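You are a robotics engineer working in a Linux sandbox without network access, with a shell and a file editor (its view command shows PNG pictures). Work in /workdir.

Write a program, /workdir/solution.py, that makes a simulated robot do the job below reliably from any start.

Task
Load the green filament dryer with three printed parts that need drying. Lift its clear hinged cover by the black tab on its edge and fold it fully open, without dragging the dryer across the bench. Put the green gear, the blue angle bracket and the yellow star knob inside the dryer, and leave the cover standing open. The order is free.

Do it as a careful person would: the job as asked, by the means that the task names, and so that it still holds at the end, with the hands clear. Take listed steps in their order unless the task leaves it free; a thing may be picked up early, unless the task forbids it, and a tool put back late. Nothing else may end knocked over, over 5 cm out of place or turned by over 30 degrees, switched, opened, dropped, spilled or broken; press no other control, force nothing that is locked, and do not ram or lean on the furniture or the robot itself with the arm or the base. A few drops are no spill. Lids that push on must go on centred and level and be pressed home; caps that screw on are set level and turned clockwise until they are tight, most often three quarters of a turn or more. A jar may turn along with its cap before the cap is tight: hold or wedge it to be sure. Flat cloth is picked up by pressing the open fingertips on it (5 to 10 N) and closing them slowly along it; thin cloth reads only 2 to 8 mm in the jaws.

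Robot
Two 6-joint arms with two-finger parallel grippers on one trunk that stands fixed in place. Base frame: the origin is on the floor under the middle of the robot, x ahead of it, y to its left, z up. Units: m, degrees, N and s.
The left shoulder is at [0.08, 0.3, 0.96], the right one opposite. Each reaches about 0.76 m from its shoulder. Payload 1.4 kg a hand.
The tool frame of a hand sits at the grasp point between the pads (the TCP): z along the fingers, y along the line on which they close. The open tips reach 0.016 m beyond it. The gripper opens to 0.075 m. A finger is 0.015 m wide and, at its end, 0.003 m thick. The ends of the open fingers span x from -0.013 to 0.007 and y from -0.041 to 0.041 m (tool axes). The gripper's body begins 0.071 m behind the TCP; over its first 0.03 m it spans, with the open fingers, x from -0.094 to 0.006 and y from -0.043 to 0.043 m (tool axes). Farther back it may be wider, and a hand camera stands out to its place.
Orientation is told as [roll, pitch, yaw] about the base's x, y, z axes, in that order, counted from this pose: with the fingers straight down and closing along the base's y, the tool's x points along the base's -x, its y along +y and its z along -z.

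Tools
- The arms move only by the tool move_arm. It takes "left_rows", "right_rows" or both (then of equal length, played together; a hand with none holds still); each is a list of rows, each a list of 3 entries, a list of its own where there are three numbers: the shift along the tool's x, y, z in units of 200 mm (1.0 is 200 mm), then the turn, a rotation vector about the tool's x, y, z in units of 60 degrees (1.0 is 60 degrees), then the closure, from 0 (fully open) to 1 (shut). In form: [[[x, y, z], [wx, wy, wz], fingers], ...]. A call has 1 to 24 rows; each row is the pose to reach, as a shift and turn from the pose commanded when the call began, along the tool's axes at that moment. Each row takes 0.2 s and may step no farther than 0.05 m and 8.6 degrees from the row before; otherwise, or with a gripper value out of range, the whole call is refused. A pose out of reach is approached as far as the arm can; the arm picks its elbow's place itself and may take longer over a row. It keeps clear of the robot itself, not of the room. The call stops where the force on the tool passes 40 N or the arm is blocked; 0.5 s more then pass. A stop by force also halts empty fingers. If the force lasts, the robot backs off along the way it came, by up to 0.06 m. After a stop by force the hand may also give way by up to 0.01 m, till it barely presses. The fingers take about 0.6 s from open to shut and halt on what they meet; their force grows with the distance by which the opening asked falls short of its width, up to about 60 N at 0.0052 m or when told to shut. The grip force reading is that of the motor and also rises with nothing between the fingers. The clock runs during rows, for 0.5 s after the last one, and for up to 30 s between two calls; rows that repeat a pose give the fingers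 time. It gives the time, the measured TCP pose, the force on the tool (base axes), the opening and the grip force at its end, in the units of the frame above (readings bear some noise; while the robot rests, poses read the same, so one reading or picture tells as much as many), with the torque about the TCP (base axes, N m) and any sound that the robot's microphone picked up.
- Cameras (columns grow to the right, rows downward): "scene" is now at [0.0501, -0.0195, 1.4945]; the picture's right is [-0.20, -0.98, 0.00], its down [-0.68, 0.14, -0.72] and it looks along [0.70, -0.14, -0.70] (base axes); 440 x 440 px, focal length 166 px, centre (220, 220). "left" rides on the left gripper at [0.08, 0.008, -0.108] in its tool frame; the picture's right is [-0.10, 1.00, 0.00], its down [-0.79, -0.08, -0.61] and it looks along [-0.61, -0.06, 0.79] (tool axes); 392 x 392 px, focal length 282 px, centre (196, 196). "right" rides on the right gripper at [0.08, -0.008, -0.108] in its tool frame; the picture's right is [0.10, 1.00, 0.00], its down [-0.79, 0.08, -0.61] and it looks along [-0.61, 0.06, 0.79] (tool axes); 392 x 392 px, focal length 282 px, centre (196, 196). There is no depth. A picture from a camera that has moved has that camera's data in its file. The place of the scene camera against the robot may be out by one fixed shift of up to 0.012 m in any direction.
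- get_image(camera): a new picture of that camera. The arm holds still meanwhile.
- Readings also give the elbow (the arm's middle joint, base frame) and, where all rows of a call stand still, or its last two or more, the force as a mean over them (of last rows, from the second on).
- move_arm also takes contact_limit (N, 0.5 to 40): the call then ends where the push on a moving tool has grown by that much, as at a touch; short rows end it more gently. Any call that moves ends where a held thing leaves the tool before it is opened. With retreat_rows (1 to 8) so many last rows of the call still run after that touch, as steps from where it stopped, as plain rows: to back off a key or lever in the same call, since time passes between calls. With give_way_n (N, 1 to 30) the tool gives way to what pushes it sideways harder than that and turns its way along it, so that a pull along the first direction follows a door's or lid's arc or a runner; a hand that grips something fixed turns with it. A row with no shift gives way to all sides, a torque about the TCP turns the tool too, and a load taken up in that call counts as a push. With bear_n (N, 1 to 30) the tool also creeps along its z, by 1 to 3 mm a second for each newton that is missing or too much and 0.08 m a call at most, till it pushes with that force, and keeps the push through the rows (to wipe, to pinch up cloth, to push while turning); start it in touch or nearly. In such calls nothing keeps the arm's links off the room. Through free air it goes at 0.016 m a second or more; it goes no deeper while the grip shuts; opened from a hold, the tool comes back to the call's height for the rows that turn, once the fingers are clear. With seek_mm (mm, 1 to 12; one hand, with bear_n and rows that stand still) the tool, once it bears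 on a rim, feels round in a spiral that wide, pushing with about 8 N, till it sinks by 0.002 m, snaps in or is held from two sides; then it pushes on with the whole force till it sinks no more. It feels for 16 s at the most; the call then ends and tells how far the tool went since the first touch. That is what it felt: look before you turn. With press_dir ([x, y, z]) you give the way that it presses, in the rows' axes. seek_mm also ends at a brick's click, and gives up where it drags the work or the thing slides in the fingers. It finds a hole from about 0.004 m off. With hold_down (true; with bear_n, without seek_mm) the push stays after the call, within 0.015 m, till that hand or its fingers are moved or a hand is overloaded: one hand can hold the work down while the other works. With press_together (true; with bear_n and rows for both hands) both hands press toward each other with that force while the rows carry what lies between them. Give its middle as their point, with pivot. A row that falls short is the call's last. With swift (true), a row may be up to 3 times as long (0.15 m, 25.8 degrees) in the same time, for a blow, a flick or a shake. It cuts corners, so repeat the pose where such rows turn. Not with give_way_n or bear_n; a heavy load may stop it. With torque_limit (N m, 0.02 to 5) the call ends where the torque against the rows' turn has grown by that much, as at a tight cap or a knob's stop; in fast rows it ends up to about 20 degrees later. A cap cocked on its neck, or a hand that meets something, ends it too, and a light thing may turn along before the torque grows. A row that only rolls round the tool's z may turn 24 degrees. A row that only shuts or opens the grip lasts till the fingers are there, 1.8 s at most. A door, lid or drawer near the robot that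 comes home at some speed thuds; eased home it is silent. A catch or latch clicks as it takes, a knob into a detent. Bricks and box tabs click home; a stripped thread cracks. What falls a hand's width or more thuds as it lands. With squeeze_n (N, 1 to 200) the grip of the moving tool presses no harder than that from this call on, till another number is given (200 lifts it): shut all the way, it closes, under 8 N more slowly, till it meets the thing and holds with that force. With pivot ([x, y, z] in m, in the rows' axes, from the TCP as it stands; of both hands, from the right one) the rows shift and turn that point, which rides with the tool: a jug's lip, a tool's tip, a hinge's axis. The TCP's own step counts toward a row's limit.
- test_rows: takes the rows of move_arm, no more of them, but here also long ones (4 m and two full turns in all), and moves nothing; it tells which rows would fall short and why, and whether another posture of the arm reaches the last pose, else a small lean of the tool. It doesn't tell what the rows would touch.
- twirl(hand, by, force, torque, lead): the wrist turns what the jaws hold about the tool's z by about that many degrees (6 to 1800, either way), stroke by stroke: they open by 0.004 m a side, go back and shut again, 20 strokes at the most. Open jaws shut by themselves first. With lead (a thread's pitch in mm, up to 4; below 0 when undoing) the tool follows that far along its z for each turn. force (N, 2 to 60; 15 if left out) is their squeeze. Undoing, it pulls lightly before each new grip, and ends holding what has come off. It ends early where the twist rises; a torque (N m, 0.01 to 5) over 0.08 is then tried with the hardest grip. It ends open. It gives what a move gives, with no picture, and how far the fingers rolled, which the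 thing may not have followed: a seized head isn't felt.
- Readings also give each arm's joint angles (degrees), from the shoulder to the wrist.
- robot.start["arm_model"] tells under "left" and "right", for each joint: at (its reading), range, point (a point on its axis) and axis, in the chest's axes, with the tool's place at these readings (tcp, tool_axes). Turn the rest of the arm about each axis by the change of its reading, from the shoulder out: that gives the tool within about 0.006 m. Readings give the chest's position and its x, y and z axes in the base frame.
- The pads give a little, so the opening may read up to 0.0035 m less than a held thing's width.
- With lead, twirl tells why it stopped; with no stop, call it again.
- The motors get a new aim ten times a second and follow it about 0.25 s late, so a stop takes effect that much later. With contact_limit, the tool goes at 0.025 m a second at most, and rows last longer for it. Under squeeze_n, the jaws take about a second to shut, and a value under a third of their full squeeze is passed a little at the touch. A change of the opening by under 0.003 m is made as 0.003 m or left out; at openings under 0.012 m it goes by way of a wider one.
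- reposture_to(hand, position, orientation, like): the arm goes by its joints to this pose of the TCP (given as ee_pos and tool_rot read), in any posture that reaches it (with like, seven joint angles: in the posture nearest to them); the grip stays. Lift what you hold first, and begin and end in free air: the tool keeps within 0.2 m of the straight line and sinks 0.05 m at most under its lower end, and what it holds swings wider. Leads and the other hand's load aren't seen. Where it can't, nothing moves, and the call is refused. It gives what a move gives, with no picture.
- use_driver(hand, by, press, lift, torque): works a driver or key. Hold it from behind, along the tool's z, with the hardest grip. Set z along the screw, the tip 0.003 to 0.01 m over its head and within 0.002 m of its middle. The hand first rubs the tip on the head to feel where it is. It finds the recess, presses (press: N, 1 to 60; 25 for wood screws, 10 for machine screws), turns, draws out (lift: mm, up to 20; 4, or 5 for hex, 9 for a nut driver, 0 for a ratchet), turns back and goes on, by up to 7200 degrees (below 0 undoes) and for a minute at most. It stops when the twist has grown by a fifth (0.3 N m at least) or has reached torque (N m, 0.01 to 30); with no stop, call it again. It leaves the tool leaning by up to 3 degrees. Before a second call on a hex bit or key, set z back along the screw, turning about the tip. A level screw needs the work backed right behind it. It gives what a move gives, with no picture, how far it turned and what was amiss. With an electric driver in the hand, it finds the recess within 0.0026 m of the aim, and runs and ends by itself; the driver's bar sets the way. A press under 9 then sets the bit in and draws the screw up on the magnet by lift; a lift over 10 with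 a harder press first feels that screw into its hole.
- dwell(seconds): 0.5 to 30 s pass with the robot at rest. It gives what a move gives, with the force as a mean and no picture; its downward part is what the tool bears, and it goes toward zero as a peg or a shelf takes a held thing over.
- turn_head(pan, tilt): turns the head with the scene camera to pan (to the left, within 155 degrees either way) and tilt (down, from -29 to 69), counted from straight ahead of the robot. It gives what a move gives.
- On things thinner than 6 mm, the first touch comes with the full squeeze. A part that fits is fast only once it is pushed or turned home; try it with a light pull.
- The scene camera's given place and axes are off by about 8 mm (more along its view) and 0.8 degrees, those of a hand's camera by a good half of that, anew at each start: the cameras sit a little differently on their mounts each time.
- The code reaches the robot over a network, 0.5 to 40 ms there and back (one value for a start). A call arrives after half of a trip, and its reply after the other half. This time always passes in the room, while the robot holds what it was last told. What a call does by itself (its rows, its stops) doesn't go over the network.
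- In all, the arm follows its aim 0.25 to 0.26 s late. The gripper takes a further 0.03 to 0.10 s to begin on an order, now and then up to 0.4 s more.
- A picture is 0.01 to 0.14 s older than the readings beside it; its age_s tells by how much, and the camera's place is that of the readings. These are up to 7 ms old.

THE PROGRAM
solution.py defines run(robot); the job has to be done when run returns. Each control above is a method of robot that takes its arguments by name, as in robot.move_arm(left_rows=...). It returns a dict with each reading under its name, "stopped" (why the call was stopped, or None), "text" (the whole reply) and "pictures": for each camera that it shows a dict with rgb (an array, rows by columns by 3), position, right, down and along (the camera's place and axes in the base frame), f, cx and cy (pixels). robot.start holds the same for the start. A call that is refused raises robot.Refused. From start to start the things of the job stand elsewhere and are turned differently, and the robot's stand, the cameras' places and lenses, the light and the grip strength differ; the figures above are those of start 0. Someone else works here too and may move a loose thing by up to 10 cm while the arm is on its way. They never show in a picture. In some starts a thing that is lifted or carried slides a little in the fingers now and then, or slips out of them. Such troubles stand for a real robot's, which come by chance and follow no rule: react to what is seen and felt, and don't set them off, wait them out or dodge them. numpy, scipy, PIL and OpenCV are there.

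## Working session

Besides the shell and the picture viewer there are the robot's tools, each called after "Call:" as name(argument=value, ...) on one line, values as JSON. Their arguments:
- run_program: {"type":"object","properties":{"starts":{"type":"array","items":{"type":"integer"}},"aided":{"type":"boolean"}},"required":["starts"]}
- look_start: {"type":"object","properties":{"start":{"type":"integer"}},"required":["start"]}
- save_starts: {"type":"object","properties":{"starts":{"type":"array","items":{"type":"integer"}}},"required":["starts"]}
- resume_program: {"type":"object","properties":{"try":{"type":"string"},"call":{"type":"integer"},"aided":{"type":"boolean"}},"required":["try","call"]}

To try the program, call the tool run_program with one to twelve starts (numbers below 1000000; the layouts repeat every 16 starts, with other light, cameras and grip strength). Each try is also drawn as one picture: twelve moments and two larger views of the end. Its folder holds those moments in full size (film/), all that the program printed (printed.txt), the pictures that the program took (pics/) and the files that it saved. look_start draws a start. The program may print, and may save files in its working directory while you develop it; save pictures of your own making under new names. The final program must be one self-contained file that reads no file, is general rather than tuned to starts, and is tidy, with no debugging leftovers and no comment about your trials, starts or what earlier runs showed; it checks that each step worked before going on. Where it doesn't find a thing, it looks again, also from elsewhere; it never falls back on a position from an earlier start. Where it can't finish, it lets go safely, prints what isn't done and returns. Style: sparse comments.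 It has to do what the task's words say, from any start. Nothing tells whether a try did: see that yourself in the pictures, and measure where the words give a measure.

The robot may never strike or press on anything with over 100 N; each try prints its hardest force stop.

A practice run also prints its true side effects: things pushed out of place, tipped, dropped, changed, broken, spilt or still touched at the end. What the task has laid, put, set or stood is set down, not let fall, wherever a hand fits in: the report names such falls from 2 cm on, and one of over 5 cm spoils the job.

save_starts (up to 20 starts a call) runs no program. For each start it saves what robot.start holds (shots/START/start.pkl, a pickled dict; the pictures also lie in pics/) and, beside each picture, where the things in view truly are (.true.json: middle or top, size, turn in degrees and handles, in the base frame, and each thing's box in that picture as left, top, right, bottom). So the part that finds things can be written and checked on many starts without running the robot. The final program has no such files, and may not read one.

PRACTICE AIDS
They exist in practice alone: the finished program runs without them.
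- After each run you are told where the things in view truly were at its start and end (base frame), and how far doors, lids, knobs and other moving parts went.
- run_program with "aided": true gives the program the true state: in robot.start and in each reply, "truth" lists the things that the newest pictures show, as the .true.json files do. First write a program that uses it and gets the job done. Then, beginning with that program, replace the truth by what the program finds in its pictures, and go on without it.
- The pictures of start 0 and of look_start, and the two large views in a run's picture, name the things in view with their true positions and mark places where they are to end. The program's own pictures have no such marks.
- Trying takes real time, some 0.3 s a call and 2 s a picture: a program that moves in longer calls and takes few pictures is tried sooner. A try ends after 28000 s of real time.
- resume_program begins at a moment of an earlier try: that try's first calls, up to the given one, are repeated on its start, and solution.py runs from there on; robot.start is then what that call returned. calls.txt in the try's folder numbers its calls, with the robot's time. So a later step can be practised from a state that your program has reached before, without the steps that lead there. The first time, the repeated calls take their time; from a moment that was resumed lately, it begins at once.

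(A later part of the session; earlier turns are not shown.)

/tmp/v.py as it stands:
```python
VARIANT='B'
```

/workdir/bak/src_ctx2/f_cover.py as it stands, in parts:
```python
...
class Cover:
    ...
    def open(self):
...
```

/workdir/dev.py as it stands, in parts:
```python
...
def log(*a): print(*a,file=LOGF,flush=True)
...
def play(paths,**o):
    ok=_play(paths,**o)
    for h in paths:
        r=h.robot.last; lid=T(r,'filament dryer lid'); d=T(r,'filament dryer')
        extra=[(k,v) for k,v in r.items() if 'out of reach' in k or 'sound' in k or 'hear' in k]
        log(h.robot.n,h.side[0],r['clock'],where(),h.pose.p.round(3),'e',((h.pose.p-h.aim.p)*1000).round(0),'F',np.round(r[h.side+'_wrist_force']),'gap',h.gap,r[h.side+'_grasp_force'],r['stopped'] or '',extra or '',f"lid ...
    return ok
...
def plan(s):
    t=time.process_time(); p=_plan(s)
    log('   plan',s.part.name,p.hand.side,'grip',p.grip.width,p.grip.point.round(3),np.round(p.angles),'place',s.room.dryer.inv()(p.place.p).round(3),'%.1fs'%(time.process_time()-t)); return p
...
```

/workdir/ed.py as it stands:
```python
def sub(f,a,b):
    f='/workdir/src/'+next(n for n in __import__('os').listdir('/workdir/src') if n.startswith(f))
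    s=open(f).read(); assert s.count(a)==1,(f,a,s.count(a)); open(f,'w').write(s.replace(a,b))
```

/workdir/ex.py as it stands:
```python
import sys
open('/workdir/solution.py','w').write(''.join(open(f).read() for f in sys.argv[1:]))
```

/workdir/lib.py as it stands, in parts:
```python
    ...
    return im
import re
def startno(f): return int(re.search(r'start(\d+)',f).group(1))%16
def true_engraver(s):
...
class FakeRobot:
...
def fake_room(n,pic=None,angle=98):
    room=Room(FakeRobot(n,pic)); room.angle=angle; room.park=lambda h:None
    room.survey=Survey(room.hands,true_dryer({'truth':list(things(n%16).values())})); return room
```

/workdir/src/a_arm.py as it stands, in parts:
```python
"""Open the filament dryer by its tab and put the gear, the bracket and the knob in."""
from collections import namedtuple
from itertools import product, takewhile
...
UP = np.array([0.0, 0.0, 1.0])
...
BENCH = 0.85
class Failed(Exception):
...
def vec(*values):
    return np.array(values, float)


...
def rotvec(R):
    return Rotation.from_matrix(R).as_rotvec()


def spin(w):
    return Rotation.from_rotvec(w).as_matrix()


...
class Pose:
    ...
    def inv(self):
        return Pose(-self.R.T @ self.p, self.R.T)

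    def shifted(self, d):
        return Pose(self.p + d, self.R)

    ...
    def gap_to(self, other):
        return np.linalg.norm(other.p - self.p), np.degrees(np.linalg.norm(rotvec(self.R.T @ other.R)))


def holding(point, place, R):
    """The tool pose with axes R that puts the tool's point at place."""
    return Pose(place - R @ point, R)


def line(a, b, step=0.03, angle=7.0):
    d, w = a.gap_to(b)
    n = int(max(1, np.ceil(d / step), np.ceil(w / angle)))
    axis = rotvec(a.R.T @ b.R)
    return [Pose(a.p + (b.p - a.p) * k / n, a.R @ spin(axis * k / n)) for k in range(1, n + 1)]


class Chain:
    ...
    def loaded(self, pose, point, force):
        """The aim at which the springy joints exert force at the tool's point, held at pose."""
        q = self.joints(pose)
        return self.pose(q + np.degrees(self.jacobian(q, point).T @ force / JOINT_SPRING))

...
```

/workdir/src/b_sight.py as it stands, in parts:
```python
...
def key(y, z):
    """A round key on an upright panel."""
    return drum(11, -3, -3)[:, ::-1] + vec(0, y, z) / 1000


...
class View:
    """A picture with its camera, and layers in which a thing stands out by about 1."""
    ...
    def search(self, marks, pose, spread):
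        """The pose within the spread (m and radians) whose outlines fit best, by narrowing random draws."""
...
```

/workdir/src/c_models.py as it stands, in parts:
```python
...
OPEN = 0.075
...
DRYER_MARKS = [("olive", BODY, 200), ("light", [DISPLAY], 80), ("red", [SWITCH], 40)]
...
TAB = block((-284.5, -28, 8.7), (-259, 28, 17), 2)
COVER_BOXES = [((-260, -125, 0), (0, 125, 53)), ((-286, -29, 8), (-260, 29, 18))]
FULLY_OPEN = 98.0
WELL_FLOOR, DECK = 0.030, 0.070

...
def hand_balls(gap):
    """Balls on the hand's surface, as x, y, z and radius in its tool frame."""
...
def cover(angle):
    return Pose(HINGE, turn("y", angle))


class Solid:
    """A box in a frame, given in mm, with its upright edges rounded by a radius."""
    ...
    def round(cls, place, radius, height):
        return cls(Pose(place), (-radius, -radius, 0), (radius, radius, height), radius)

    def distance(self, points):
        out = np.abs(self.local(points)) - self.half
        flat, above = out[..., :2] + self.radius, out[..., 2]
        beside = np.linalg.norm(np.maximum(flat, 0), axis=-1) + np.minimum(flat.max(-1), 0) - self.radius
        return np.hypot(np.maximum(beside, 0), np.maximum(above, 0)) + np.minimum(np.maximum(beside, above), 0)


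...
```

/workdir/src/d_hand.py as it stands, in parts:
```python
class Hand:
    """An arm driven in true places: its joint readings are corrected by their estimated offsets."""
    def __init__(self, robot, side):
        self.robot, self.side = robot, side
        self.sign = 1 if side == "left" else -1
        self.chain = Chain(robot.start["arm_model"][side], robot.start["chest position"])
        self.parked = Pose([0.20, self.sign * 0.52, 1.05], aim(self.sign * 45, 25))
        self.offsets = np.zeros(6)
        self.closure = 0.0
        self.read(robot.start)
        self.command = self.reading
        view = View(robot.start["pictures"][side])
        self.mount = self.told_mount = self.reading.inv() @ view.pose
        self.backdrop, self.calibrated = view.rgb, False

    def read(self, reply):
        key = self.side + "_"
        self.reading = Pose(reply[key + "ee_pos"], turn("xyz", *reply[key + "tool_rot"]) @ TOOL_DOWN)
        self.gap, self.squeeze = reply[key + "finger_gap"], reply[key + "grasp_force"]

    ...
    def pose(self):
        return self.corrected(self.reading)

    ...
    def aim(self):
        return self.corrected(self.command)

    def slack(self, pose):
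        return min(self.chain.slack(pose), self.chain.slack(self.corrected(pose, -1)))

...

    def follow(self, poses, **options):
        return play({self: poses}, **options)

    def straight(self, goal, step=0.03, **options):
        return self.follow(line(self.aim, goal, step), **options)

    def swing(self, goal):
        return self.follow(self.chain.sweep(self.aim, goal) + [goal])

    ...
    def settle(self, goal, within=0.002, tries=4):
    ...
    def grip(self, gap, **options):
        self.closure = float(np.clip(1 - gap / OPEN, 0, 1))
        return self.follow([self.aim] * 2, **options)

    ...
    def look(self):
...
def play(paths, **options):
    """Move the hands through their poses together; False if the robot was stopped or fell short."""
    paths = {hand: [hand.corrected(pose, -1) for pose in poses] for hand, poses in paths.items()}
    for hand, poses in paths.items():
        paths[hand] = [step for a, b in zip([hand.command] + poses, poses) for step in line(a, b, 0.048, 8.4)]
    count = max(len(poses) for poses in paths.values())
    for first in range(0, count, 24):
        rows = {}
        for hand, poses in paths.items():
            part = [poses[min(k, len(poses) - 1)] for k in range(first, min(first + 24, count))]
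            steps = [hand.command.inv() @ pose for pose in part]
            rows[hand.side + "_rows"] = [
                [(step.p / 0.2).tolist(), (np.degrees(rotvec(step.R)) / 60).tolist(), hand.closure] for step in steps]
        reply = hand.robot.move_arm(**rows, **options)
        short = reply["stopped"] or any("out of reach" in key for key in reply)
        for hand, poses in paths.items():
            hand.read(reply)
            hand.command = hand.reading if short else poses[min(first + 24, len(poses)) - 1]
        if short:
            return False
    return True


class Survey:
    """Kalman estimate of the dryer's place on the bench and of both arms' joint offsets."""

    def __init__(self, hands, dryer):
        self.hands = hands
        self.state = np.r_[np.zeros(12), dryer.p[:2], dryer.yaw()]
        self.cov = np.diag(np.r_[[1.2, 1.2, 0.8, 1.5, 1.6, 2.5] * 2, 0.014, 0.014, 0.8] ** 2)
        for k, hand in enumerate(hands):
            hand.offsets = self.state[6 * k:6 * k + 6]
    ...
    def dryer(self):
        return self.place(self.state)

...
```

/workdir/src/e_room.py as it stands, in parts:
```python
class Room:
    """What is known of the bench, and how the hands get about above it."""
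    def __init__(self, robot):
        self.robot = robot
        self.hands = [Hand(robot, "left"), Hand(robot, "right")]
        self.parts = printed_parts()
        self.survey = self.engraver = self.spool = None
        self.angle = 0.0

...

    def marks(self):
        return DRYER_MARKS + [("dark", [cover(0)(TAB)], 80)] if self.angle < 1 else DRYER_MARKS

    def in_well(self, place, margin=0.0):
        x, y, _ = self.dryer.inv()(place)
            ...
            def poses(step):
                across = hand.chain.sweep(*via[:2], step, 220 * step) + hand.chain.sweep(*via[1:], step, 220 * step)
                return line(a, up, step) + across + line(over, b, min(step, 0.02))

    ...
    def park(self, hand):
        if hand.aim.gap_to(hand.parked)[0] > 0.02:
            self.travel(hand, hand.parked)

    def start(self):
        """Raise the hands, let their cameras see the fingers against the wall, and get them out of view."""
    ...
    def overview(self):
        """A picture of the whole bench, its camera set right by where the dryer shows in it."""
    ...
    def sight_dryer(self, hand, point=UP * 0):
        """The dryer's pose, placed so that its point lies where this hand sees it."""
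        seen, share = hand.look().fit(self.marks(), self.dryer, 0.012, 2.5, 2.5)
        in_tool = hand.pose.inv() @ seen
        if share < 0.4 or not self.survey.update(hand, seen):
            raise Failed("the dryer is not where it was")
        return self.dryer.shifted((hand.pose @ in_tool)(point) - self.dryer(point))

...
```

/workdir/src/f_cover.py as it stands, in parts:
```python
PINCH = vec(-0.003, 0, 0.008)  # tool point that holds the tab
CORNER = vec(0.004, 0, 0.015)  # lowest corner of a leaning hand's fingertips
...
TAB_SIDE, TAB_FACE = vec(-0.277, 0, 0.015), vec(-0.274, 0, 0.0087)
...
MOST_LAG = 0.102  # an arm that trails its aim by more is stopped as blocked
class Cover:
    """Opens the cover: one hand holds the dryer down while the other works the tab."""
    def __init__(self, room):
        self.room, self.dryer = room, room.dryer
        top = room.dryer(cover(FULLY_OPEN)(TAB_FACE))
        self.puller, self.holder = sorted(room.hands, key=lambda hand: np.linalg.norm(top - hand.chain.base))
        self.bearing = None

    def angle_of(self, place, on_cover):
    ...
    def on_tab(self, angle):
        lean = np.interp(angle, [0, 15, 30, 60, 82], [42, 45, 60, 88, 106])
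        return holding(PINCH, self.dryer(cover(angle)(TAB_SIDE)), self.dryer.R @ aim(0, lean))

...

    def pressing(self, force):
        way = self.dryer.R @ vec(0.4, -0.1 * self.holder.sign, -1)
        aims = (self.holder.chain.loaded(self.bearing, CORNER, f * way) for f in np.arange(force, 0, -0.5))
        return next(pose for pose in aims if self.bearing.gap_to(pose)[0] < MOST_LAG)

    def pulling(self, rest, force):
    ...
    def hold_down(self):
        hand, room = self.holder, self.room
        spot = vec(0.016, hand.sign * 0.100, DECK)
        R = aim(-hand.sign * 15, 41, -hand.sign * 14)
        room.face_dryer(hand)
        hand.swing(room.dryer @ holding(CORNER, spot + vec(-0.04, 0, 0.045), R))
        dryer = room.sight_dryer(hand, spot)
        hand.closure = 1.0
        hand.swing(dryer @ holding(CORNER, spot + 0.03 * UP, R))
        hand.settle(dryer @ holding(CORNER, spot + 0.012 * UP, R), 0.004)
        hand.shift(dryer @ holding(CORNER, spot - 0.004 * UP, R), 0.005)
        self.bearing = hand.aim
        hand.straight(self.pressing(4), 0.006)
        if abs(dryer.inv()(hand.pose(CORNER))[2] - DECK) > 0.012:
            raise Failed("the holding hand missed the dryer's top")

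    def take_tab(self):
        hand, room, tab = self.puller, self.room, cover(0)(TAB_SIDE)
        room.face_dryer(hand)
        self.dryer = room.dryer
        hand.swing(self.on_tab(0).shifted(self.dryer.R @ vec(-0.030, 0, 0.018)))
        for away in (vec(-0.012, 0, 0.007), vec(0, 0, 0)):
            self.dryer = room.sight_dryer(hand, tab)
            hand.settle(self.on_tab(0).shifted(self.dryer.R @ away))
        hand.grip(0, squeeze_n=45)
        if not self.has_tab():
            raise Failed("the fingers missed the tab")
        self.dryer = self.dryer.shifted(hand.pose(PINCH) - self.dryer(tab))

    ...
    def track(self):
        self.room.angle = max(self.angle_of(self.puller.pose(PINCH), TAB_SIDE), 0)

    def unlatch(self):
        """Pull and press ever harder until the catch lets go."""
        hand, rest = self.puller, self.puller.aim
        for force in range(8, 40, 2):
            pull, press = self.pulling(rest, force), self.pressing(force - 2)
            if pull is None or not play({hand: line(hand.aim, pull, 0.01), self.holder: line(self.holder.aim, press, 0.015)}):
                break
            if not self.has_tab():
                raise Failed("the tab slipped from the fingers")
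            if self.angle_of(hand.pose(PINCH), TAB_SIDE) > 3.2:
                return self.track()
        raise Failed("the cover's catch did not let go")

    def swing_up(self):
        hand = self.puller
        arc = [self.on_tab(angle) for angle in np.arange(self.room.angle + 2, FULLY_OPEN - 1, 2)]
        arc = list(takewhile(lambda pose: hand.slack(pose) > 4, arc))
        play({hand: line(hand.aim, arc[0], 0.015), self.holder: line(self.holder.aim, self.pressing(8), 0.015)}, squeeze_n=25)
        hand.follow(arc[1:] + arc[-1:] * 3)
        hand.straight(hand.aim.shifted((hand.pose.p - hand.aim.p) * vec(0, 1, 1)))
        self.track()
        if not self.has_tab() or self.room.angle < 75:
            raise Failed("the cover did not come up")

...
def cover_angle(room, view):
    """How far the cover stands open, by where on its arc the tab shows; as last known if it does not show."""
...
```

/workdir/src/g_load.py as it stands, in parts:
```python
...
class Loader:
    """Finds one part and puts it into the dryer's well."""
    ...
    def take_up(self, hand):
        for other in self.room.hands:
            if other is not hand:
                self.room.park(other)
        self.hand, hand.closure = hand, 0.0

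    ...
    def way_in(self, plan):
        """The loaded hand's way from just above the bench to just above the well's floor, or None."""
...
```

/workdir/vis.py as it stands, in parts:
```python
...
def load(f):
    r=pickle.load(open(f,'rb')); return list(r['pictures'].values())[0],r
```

View /workdir/pics/m.png

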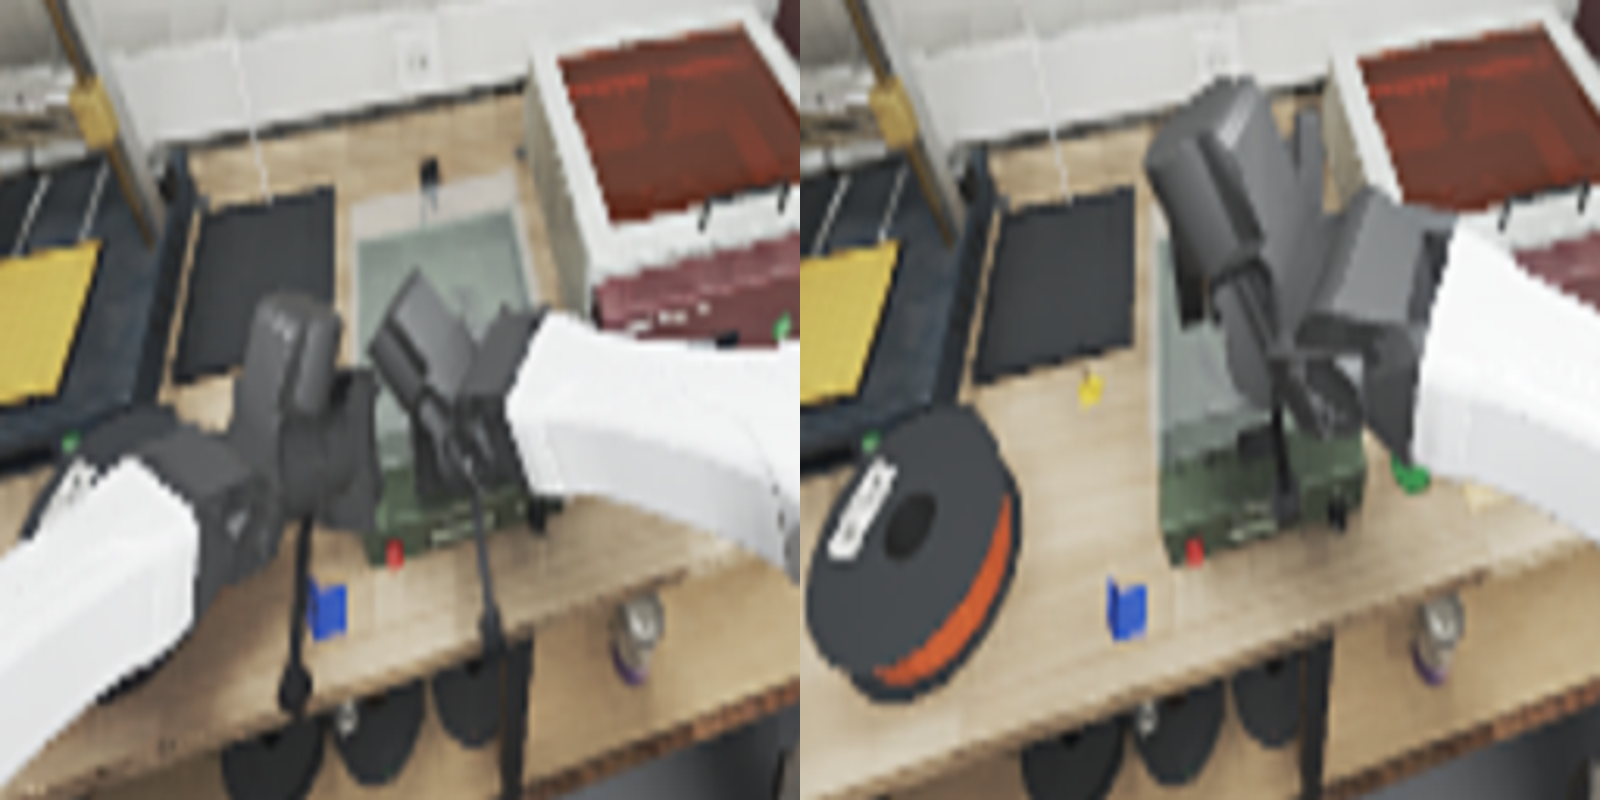

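```bash
cd /workdir; cat > t14.py <<'EOF'
from lib import *
B=hand_balls(0.0)
for lean in (41,45,48,52,56,60):
  row=[]
  for n in (0,1,3,4,7,13,14):
    room=fake_room(n,None,0); c=Cover(room); h=c.holder
    spot=vec(0.016,h.sign*0.1,DECK); R=aim(-h.sign*15,lean,-h.sign*14)
    c.bearing=room.dryer@holding(CORNER,spot,R)
    way=c.dryer.R@vec(0.4,-0.1*h.sign,-1)
    F=next(f for f in np.arange(40,0,-0.5) if c.bearing.gap_to(p:=h.chain.loaded(c.bearing,CORNER,f*way))[0]<MOST_LAG)
    pts=c.bearing(B[:,:3])
    cl=min(min((Solid(room.dryer@cover(a),*b).distance(pts)-B[:,3]).min() for b in COVER_BOXES) for a in range(6,60,2))
    low=(pts[:,2]-B[:,3]).min()-BENCH
    row.append(f"{F:.0f}N {c.bearing.gap_to(p)[1]:.0f}deg sl{h.chain.slack(p):.0f}/{h.chain.slack(c.bearing):.0f}")
  print(lean,'clear %.3f low %.3f'%(cl,low),' | '.join(row))
EOF
python3 t14.py; python3 st.py 018 019 021 022 | cut -c1-50
```

```text
41 clear 0.005 low 0.068 25N 19deg sl51/55 | 22N 19deg sl56/61 | 22N 19deg sl56/61 | 24N 19deg sl47/51 | 26N 18deg sl57/61 | 26N 19deg sl53/58 | 18N 17deg sl60/60
45 clear 0.012 low 0.068 22N 19deg sl46/50 | 20N 19deg sl52/56 | 20N 19deg sl52/56 | 21N 19deg sl43/47 | 24N 19deg sl52/56 | 23N 19deg sl48/53 | 16N 17deg sl66/66
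48 clear 0.017 low 0.068 20N 19deg sl43/47 | 18N 19deg sl49/52 | 19N 19deg sl48/52 | 20N 20deg sl40/43 | 22N 19deg sl48/52 | 21N 19deg sl45/49 | 15N 17deg sl71/70
52 clear 0.024 low 0.068 18N 19deg sl39/42 | 17N 19deg sl44/48 | 17N 19deg sl44/48 | 18N 20deg sl35/39 | 20N 19deg sl44/48 | 19N 19deg sl41/44 | 14N 17deg sl71/74
56 clear 0.026 low 0.060 17N 20deg sl34/38 | 16N 19deg sl40/43 | 16N 19deg sl40/43 | 16N 20deg sl32/35 | 18N 19deg sl40/43 | 18N 19deg sl36/40 | 13N 17deg sl66/69
60 clear 0.027 low 0.049 16N 19deg sl30/34 | 14N 19deg sl36/39 | 14N 19deg sl36/39 | 16N 20deg sl28/31 | 16N 19deg sl35/39 | 16N 19deg sl32/36 | 12N 18deg sl62/64
018_start11 F 16 lag [48, 66] sight 0.58 ov 0.95 c
018_start2 F 22 lag [72, 82] sight 0.65 ov 0.97 ca
018_start8 F 18 lag [67, 65] sight 0.66 ov 0.97 ca
018_start9 F 18 lag [58, 72] sight 0.66 ov 0.97 ca
019_start1 F 18 lag [59, 73] sight 0.61 ov 0.98 ca
019_start10 F 18 lag [63, 69] sight 0.69 ov 0.98 c
019_start12 F 18 lag [56, 62] sight 0.55 ov 0.98 c
019_start13 F 18 lag [41, 63] sight 0.67 ov 0.96 c
019_start15 F 22 lag [74, 79] sight 0.68 ov 0.95 c
019_start4 F 18 lag [49, 70] sight 0.64 ov 0.97 ca
019_start5 F 18 lag [52, 63] sight 0.62 ov 0.97 ca
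019_start6 F 16 lag [45, 54] sight 0.69 ov 0.98 ca
021_start1 F 18 lag [57, 71] sight 0.62 ov 0.98 ca
021_start4 F 18 lag [47, 68] sight 0.64 ov 0.97 ca
021_start7 F 24 lag [84, 83] sight 0.63 ov 0.87 ca
021_start8 F 20 lag [66, 72] sight 0.64 ov 0.97 ca
022_start4 F 18 lag [49, 67] sight 0.49 ov 0.89 ca
022_start7 F 24 lag [82, 84] sight 0.63 ov 0.86 ca
022_start8 F 20 lag [69, 72] sight 0.63 ov 0.97 ca
```

```bash
cd /workdir; cat > e11.py <<'EOF'

def _run(robot):
    room=Room(robot); room.start(); room.overview(); job=Cover(room); job.hold_down()
    h,p=job.holder,job.puller
    def show(tag):
        r=robot.last; print(tag,'|',r['stopped'],'|',[(k,v) for k,v in r.items() if 'reach' in k],'holderF',r[h.side+'_wrist_force'])
    def probe(tag):
        h.command_was=h.command
        h.straight(Pose(job.bearing.p+0.03*UP,job.bearing.R),0.012); print(tag,'holder e',((h.pose.p-h.aim.p)*1000).round(0))
    h.straight(job.pressing(8),0.012); show('pressing')
    far=Pose([0.2,p.sign*1.15,1.2],p.aim.R)
    p.straight(far); show('one hand out of reach'); probe('A')
    p.swing(p.parked)
    h.straight(job.bearing,0.012); h.straight(job.pressing(8),0.012); show('pressing')
    keep=h.command
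    play({p:line(p.aim,far),h:[h.aim]}); show('both, one out of reach'); print(robot.last['text'][:400])
    h.command=keep; probe('B')
    print([k for k in robot.last])
EOF
python3 ex.py src/*.py dev.py e11.py
```

```text
(no output)
```

Call:
run_program(starts=[4])

```text
start 4: the program ran to its end; ended at 41 s after 27 calls; force stops 0; side effects: none; picture: runs/023_start4/film.png
truly, at the start (base frame, m): filament dryer lid middle [0.52, -0.05, 0.955], turned to -0.0 degrees (shut 0.0, open 98.0); plastic gear middle [0.38, -0.25, 0.858], turned -172.0 degrees; filament dryer well top [0.525, -0.05, 0.88], turned -90.0 degrees; plastic bracket middle [0.332, 0.12, 0.868], turned -2.0 degrees; yellow knob middle [0.542, 0.178, 0.867], turned -144.0 degrees; filament dryer middle [0.503, -0.05, 0.885], turned -90.0 degrees; plywood blank middle [0.354, -0.36, 0.853], turned -91.0 degrees; laser engraver switch middle [0.428, -0.28, 0.905], turned to -7.0 degrees (shut -7.0, open 7.0); filament spool middle [0.419, 0.355, 0.882], turned 157.0 degrees; filament dryer heat dial middle [0.341, -0.134, 0.878], turned to 0.0 degrees (shut 0.0, open 120.0); plywood blank middle [0.354, -0.472, 0.853], turned -87.0 degrees; filament dryer switch middle [0.344, 0.04, 0.882], turned to -7.0 degrees (shut -7.0, open 7.0); plywood blank middle [0.354, -0.584, 0.853], turned -93.0 degrees; filament printer bed middle [0.629, 0.53, 0.928], slid to 0.0 (shut -0.085, open 0.015); filament dryer plug middle [0.77, -0.05, 0.871], turned -90.0 degrees; laser engraver lid middle [0.657, -0.46, 0.987], turned to 0.0 degrees (shut 0.0, open 88.0)
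truly, at the end (base frame, m): filament dryer lid middle [0.52, -0.05, 0.955], turned to -0.0 degrees (shut 0.0, open 98.0); plastic gear middle [0.38, -0.25, 0.858], turned -172.0 degrees; filament dryer well top [0.525, -0.05, 0.88], turned -90.0 degrees; plastic bracket middle [0.332, 0.12, 0.868], turned -2.0 degrees; filament dryer middle [0.503, -0.05, 0.885], turned -90.0 degrees; filament dryer switch middle [0.344, 0.04, 0.882], turned to -7.0 degrees (shut -7.0, open 7.0); filament dryer heat dial middle [0.341, -0.134, 0.878], turned to 0.0 degrees (shut 0.0, open 120.0); plywood blank middle [0.354, -0.584, 0.853], turned -93.0 degrees; filament spool middle [0.419, 0.355, 0.882], turned 157.0 degrees; laser engraver switch middle [0.428, -0.28, 0.905], turned to -7.0 degrees (shut -7.0, open 7.0); plywood blank middle [0.354, -0.472, 0.853], turned -87.0 degrees; filament dryer plug middle [0.77, -0.05, 0.871], turned -90.0 degrees; plywood blank middle [0.354, -0.36, 0.853], turned -91.0 degrees
truly, parts that move: filament dryer lid turns from 0 (shut) to 98 (open) degrees: -0 at the start, -0 to -0 on the way, -0 at the end; laser engraver switch turns from -7 (shut) to 7 (open) degrees: -7 at the start, -7 to -7 on the way, -7 at the end; filament dryer heat dial turns from 0 (shut) to 120 (open) degrees: 0 at the start, 0 to 0 on the way, 0 at the end; filament dryer switch turns from -7 (shut) to 7 (open) degrees: -7 at the start, -7 to -7 on the way, -7 at the end; filament printer bed slides from -85 (shut) to 15 (open) mm: 0 at the start, 0 to 0 on the way, 0 at the end; laser engraver lid turns from 0 (shut) to 88 (open) degrees: 0 at the start, 0 to 0 on the way, 0 at the end; filament printer print head slides from -90 (shut) to 90 (open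) mm: 0 at the start, 0 to 0 on the way, 0 at the end; filament printer switch turns from -7 (shut) to 7 (open) degrees: -7 at the start, -7 to -7 on the way, -7 at the end
pressing | None | [] holderF [-5.8, 2.3, 12.9]
one hand out of reach | None | [('right hand out of reach, approached as far as the arm can', 'row 7 (row 7: joint 4 at its end (1 is at the shoulder); short by 0.025 m and 0.0 degrees)')] holderF [-6.1, 2.9, 13.1]
A holder e [-2.  0. -6.]
pressing | None | [] holderF [-3.8, 1.7, 12.4]
both, one out of reach | None | [('right hand out of reach, approached as far as the arm can', 'row 7 (row 7: joint 4 at its end (1 is at the shoulder); short by 0.022 m and 0.0 degrees)')] holderF [-4.1, 1.1, 12.4]
clock: 39.5
left_ee_pos: [0.3727, 0.0524, 0.9336]
left_tool_rot: [-12.7, -41.4, -16.6]
left_wrist_force: [-4.1, 1.1, 12.4]
left_moment: [-0.04, 0.06, -0.01]
left_finger_gap: 0.0
left_grasp_force: 41.6
left_joint angles: [37.2, 1.9, 0.0, 121.6, 13.6, 91.2, 15.3]
left_elbow: [0.0829, 0.2831, 1.224]
right_ee_pos: [0.198, -0.6979, 1.091]
right_tool_rot: [-0.4, -25.4, -45.0]
right_wrist_force: [-0.4, 6
B holder e [-1.  1. -6.]
['stopped', 'text', 'clock', 'left_ee_pos', 'left_tool_rot', 'left_wrist_force', 'left_moment', 'left_finger_gap', 'left_grasp_force', 'left_joint angles', 'left_elbow', 'right_ee_pos', 'right_tool_rot', 'right_wrist_force', 'right_moment', 'right_finger_gap', 'right_grasp_force', 'right_joint angles', 'right_elbow', "left joints allow a turn about the tool's z of", 'chest position', 'chest axes', 'head pan, tilt', 'pictures']
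calls 27 pics 7 clock 41.2
```

```bash
cd /workdir; grep -h -o "out of reach[^]]*" runs/*/dev.txt runs/*/printed.txt | sed -E 's/[0-9]+\.[0-9]+/X/g' | cut -c1-230 | sort | uniq -c | sort -rn | head -14; grep -h -o "stopped [^;]*;[^[]*" runs/*/dev.txt | sed -E 's/[0-9]+(\.[0-9]+)?/X/g' | cut -c1-200 | sort | uniq -c | sort -rn | head
```

```text
     34 out of reach, approached as far as the arm can', 'row 6 (row 6: joint 4 at its end (1 is at the shoulder); short by X m and X degrees)'), ('right hand out of reach, approached as far as the arm can', 'row 6 (row 6: joint 4 at its 
      3 out of reach, approached as far as the arm can', 'row 7 (row 7: joint 4 at its end (1 is at the shoulder); short by X m and X degrees)')
      2 out of reach, approached as far as the arm can', 'row 3 (row 3: joint 4 at its end (1 is at the shoulder); short by X m and X degrees)')
      2 out of reach, approached as far as the arm can', 'row 2 (row 2: joint 4 at its end (1 is at the shoulder); short by X m and X degrees)')
      2 out of reach | None | [('right hand out of reach, approached as far as the arm can', 'row 7 (row 7: joint 4 at its end (1 is at the shoulder); short by X m and X degrees)')
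      1 out of reach, approached as far as the arm can: row 5 (row 5: joint 4 at its end (1 is at the shoulder); short by X m and X degrees)
      1 out of reach, approached as far as the arm can', 'row 10 (row 10: the arm is stretched; short by X m and X degrees)')
      1 out of reach, approached as far as the arm can', 'right_ee_pos', 'right_tool_rot', 'right_wrist_force', 'right_moment', 'right_finger_gap', 'right_grasp_force', 'right_joint angles', 'right_elbow', "left joints allow a turn about 
      4 stopped in row X (right hand): the arm was blocked; the commanded pose is now the measured one  lid X (
      1 stopped in row X (right hand): the held thing left the tool; the commanded pose is now the measured one  lid X (
      1 stopped in row X (right hand): the arm was blocked; the commanded pose is now the measured one  lid -X (
      1 stopped in row X (left hand): the held thing left the tool; the commanded pose is now the measured one  lid X (
```

```bash
cd /workdir; cat > /tmp/e.py <<'EOF'
from ed import sub
sub('a','from collections import namedtuple','import re\nfrom collections import namedtuple')
s=open('src/d_hand.py').read()
i=s.index('    for first in range(0, count, 24):'); j=s.index('class Survey')
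s=s[:i]+'''    for first in range(0, count, 24):
        parts = {hand: (poses + poses[-1:] * count)[first:min(first + 24, count)] for hand, poses in paths.items()}
        reply = hand.robot.move_arm(**{hand.side + "_rows": hand.rows(part) for hand, part in parts.items()}, **options)
        # A call ends at a row that is out of reach, and that arm is then told to stay; a stop tells both to stay.
        short = {key.split()[0]: int(re.search(r"\\d+", text)[0]) for key, text in reply.items() if "out of reach" in key}
        for each in (hand, hand.other):
            each.read(reply)
            if reply["stopped"] or each.side in short:
                each.command = each.reading
            elif each in parts:
                each.command = parts[each][:min(short.values(), default=24)][-1]
        if reply["stopped"] or short:
            return False
    return True


'''+s[j:]
open('src/d_hand.py','w').write(s)
sub('d','''    def follow(self, poses, **options):''','''    def rows(self, poses):
        steps = [self.command.inv() @ pose for pose in poses]
        return [[(step.p / 0.2).tolist(), (np.degrees(rotvec(step.R)) / 60).tolist(), self.closure] for step in steps]

    def follow(self, poses, **options):''')
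sub('d','''        self.robot, self.side = robot, side
''','''        self.robot, self.side, self.other = robot, side, None
''')
sub('e','''        self.hands = [Hand(robot, "left"), Hand(robot, "right")]
''','''        self.hands = left, right = Hand(robot, "left"), Hand(robot, "right")
        left.other, right.other = right, left
''')
sub('g','''        for other in self.room.hands:
            if other is not hand:
                self.room.park(other)
''','''        self.room.park(hand.other)
''')
sub('e','''    def marks(self):
        return DRYER_MARKS + [("dark", [cover(0)(TAB)], 80)] if self.angle < 1 else DRYER_MARKS

''','')
sub('e','''        """The dryer's pose, placed so that its point lies where this hand sees it."""
        seen, share = hand.look().fit(self.marks(), self.dryer, 0.012, 2.5, 2.5)
''','''        """The shut dryer's pose, placed so that its point lies where this hand sees it."""
        view = hand.look()
        fits = {angle: view.fit(DRYER_MARKS + [("dark", [cover(angle)(TAB)], 80)], self.dryer, 0.012, 2.5, 2.5)
                for angle in (0, ON_CATCH)}
        self.angle = max(fits, key=lambda angle: fits[angle][1] + 0.03 * (angle == self.angle))
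        seen, share = fits[self.angle]
''')
sub('c','FULLY_OPEN = 98.0\n','ON_CATCH, FULLY_OPEN = 2.5, 98.0  # degrees; a cover that has not clicked shut lies on its catch\n')
sub('f','''        self.bearing = None
''','''        self.bearing = None
''')
sub('f','''    def pressing(self, force):
        way = self.dryer.R @ vec(0.4, -0.1 * self.holder.sign, -1)
        aims = (self.holder.chain.loaded(self.bearing, CORNER, f * way) for f in np.arange(force, 0, -0.5))
        return next(pose for pose in aims if self.bearing.gap_to(pose)[0] < MOST_LAG)
''','''    def pressing(self, force, lean=0.0):
        """Press on the dryer's top, the hand leaning back from the cover by so much more."""
        way = self.dryer.R @ vec(0.4, -0.1 * self.holder.sign, -1)
        rest = holding(CORNER, self.bearing(CORNER), spin(-np.radians(lean) * self.dryer.R[:, 1]) @ self.bearing.R)
        aims = (self.holder.chain.loaded(rest, CORNER, f * way) for f in np.arange(force, 0, -0.5))
        return next(pose for pose in aims if rest.gap_to(pose)[0] < MOST_LAG)
''')
sub('f','R = aim(-hand.sign * 15, 41, -hand.sign * 14)','R = aim(-hand.sign * 15, 45, -hand.sign * 14)')
sub('f','self.pressing(8), 0.015)}, squeeze_n=25)','self.pressing(8, 10), 0.015)}, squeeze_n=25)')
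sub('f','''        hand.swing(self.on_tab(0).shifted(self.dryer.R @ vec(-0.030, 0, 0.018)))''','''        hand.swing(self.on_tab(room.angle).shifted(self.dryer.R @ vec(-0.030, 0, 0.018)))''')
sub('f','hand.settle(self.on_tab(0).shifted','hand.settle(self.on_tab(room.angle).shifted')
sub('f','hand.pose(PINCH) - self.dryer(tab))','hand.pose(PINCH) - self.dryer(cover(room.angle)(TAB_SIDE)))')
sub('f','TAB_SIDE) > 3.2:','TAB_SIDE) > self.room.angle + 3.2:')
EOF
python3 /tmp/e.py; cat > t15.py <<'EOF'
from lib import *
import sys
runs=sorted(glob.glob('runs/01[89]_*')+glob.glob('runs/022_*'))
for r in runs[int(sys.argv[1])::2]:
    n=startno(r); ds=[pickle.load(open(f,'rb')) for f in sorted(glob.glob(r+'/p0*_*.pkl'))]
    room=Room(FakeRobot(n)); room.park=lambda h:None; room.find_neighbours=lambda v:None
    H={h.side:h for h in room.hands}; out=[]
    _fit=View.fit; log=[]
    def fit(v,*a,**k):
        x=_fit(v,*a,**k); log.append(x[1]); return x
    View.fit=fit
    for k,d in enumerate(ds[:26 if '022_start4' in r else 10]):
        room.robot.pic=d['pictures'][d['side']]
        if d['side']=='scene':
            room.angle=cover_angle(room,room.overview()); continue
        h=H[d['side']]; h.read(d['state'])
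        if k<4: h.look(); continue
        try: room.sight_dryer(h); ok=''
        except Failed: ok='FAIL'
        out.append('%.2f/%.2f%s%s'%(*log[-2:],'*' if room.angle else '',ok))
    View.fit=_fit
    print(r[5:],*out,flush=True)
EOF
export OMP_NUM_THREADS=1; (python3 t15.py 0 > /tmp/a0 & python3 t15.py 1 > /tmp/a1; wait); cat /tmp/a0 /tmp/a1 | sort
```

```text
018_start11 0.77/0.41 0.58/0.52 0.84/0.59 0.85/0.55 0.92/0.65
018_start2 0.85/0.51 0.65/0.57 0.82/0.62 0.88/0.58 0.91/0.67
018_start8 0.87/0.53 0.66/0.55 0.81/0.64 0.86/0.58 0.90/0.63
018_start9 0.88/0.64 0.66/0.57 0.84/0.55 0.86/0.57 0.88/0.65
019_start1 0.83/0.65 0.61/0.56 0.82/0.52 0.84/0.56 0.88/0.57
019_start10 0.81/0.62 0.70/0.59 0.81/0.57 0.84/0.55 0.92/0.57
019_start12 0.78/0.45 0.55/0.50 0.83/0.57 0.85/0.56 0.90/0.56
019_start13 0.86/0.61 0.67/0.56 0.76/0.60 0.86/0.57 0.88/0.59
019_start15 0.87/0.61 0.69/0.58 0.85/0.60 0.86/0.59 0.89/0.62
019_start4 0.86/0.66 0.64/0.55 0.83/0.59 0.83/0.55 0.91/0.57
019_start5 0.78/0.60 0.62/0.54 0.85/0.60 0.86/0.59 0.89/0.67
019_start6 0.89/0.62 0.67/0.59 0.74/0.56 0.82/0.54 0.88/0.63
022_start4 0.85/0.61 0.63/0.52 0.83/0.46 0.83/0.56 0.87/0.56 0.63/0.86* 0.49/0.50* 0.63/0.87* 0.65/0.81* 0.66/0.89* 0.50/0.51* 0.61/0.85* 0.64/0.82* 0.63/0.87* 0.51/0.50* 0.61/0.83* 0.63/0.82*
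022_start7 0.88/0.57 0.63/0.56 0.78/0.59 0.85/0.57 0.90/0.57
022_start8 0.85/0.57 0.63/0.54 0.83/0.64 0.88/0.58 0.90/0.66
```

```bash
cd /workdir; cat > e12.py <<'EOF'

RNG=None
_sw=Cover.swing_up; DONE=set()
def swing_up(self):
    if 'lid' in DONE or not DROPLID: return _sw(self)
    DONE.add('lid'); hand=self.puller; top=RNG.uniform(20,66); print('drop lid at',round(top))
    arc=[self.on_tab(a) for a in np.arange(self.room.angle+2,top,2)]
    play({hand: line(hand.aim, arc[0], 0.015), self.holder: line(self.holder.aim, self.pressing(8,10), 0.015)}, squeeze_n=25)
    hand.follow(arc[1:]); hand.grip(OPEN); hand.grip(0); self.track()
    raise Failed('test')
Cover.swing_up=swing_up
_carry=Loader.carry
def carry(self,plan):
    if self.part.name in DONE: return _carry(self,plan)
    DONE.add(self.part.name); hand=plan.hand; way=self.way_in(plan)
    k=int(RNG.uniform(*RANGE)*len(way)); hand.follow(way[:k]); p=self.room.dryer.inv()((hand.pose@plan.held).p)
    print('drop',self.part.name,k,len(way),(p*1000).round())
    hand.grip(plan.grip.opening); hand.grip(0)
    raise Failed('it slipped from the fingers')
Loader.carry=carry
__run=_run
def _run(robot):
    global RNG; RNG=np.random.default_rng(int(abs(robot.start['left_ee_pos'][1]*robot.start['right_ee_pos'][0])*1e7)+SEED); __run(robot)
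EOF
echo "DROPLID=True; RANGE=(0.3,0.9); SEED=0" > /tmp/v.py; python3 ex.py src/*.py dev.py /tmp/v.py e12.py
```

```text
(no output)
```

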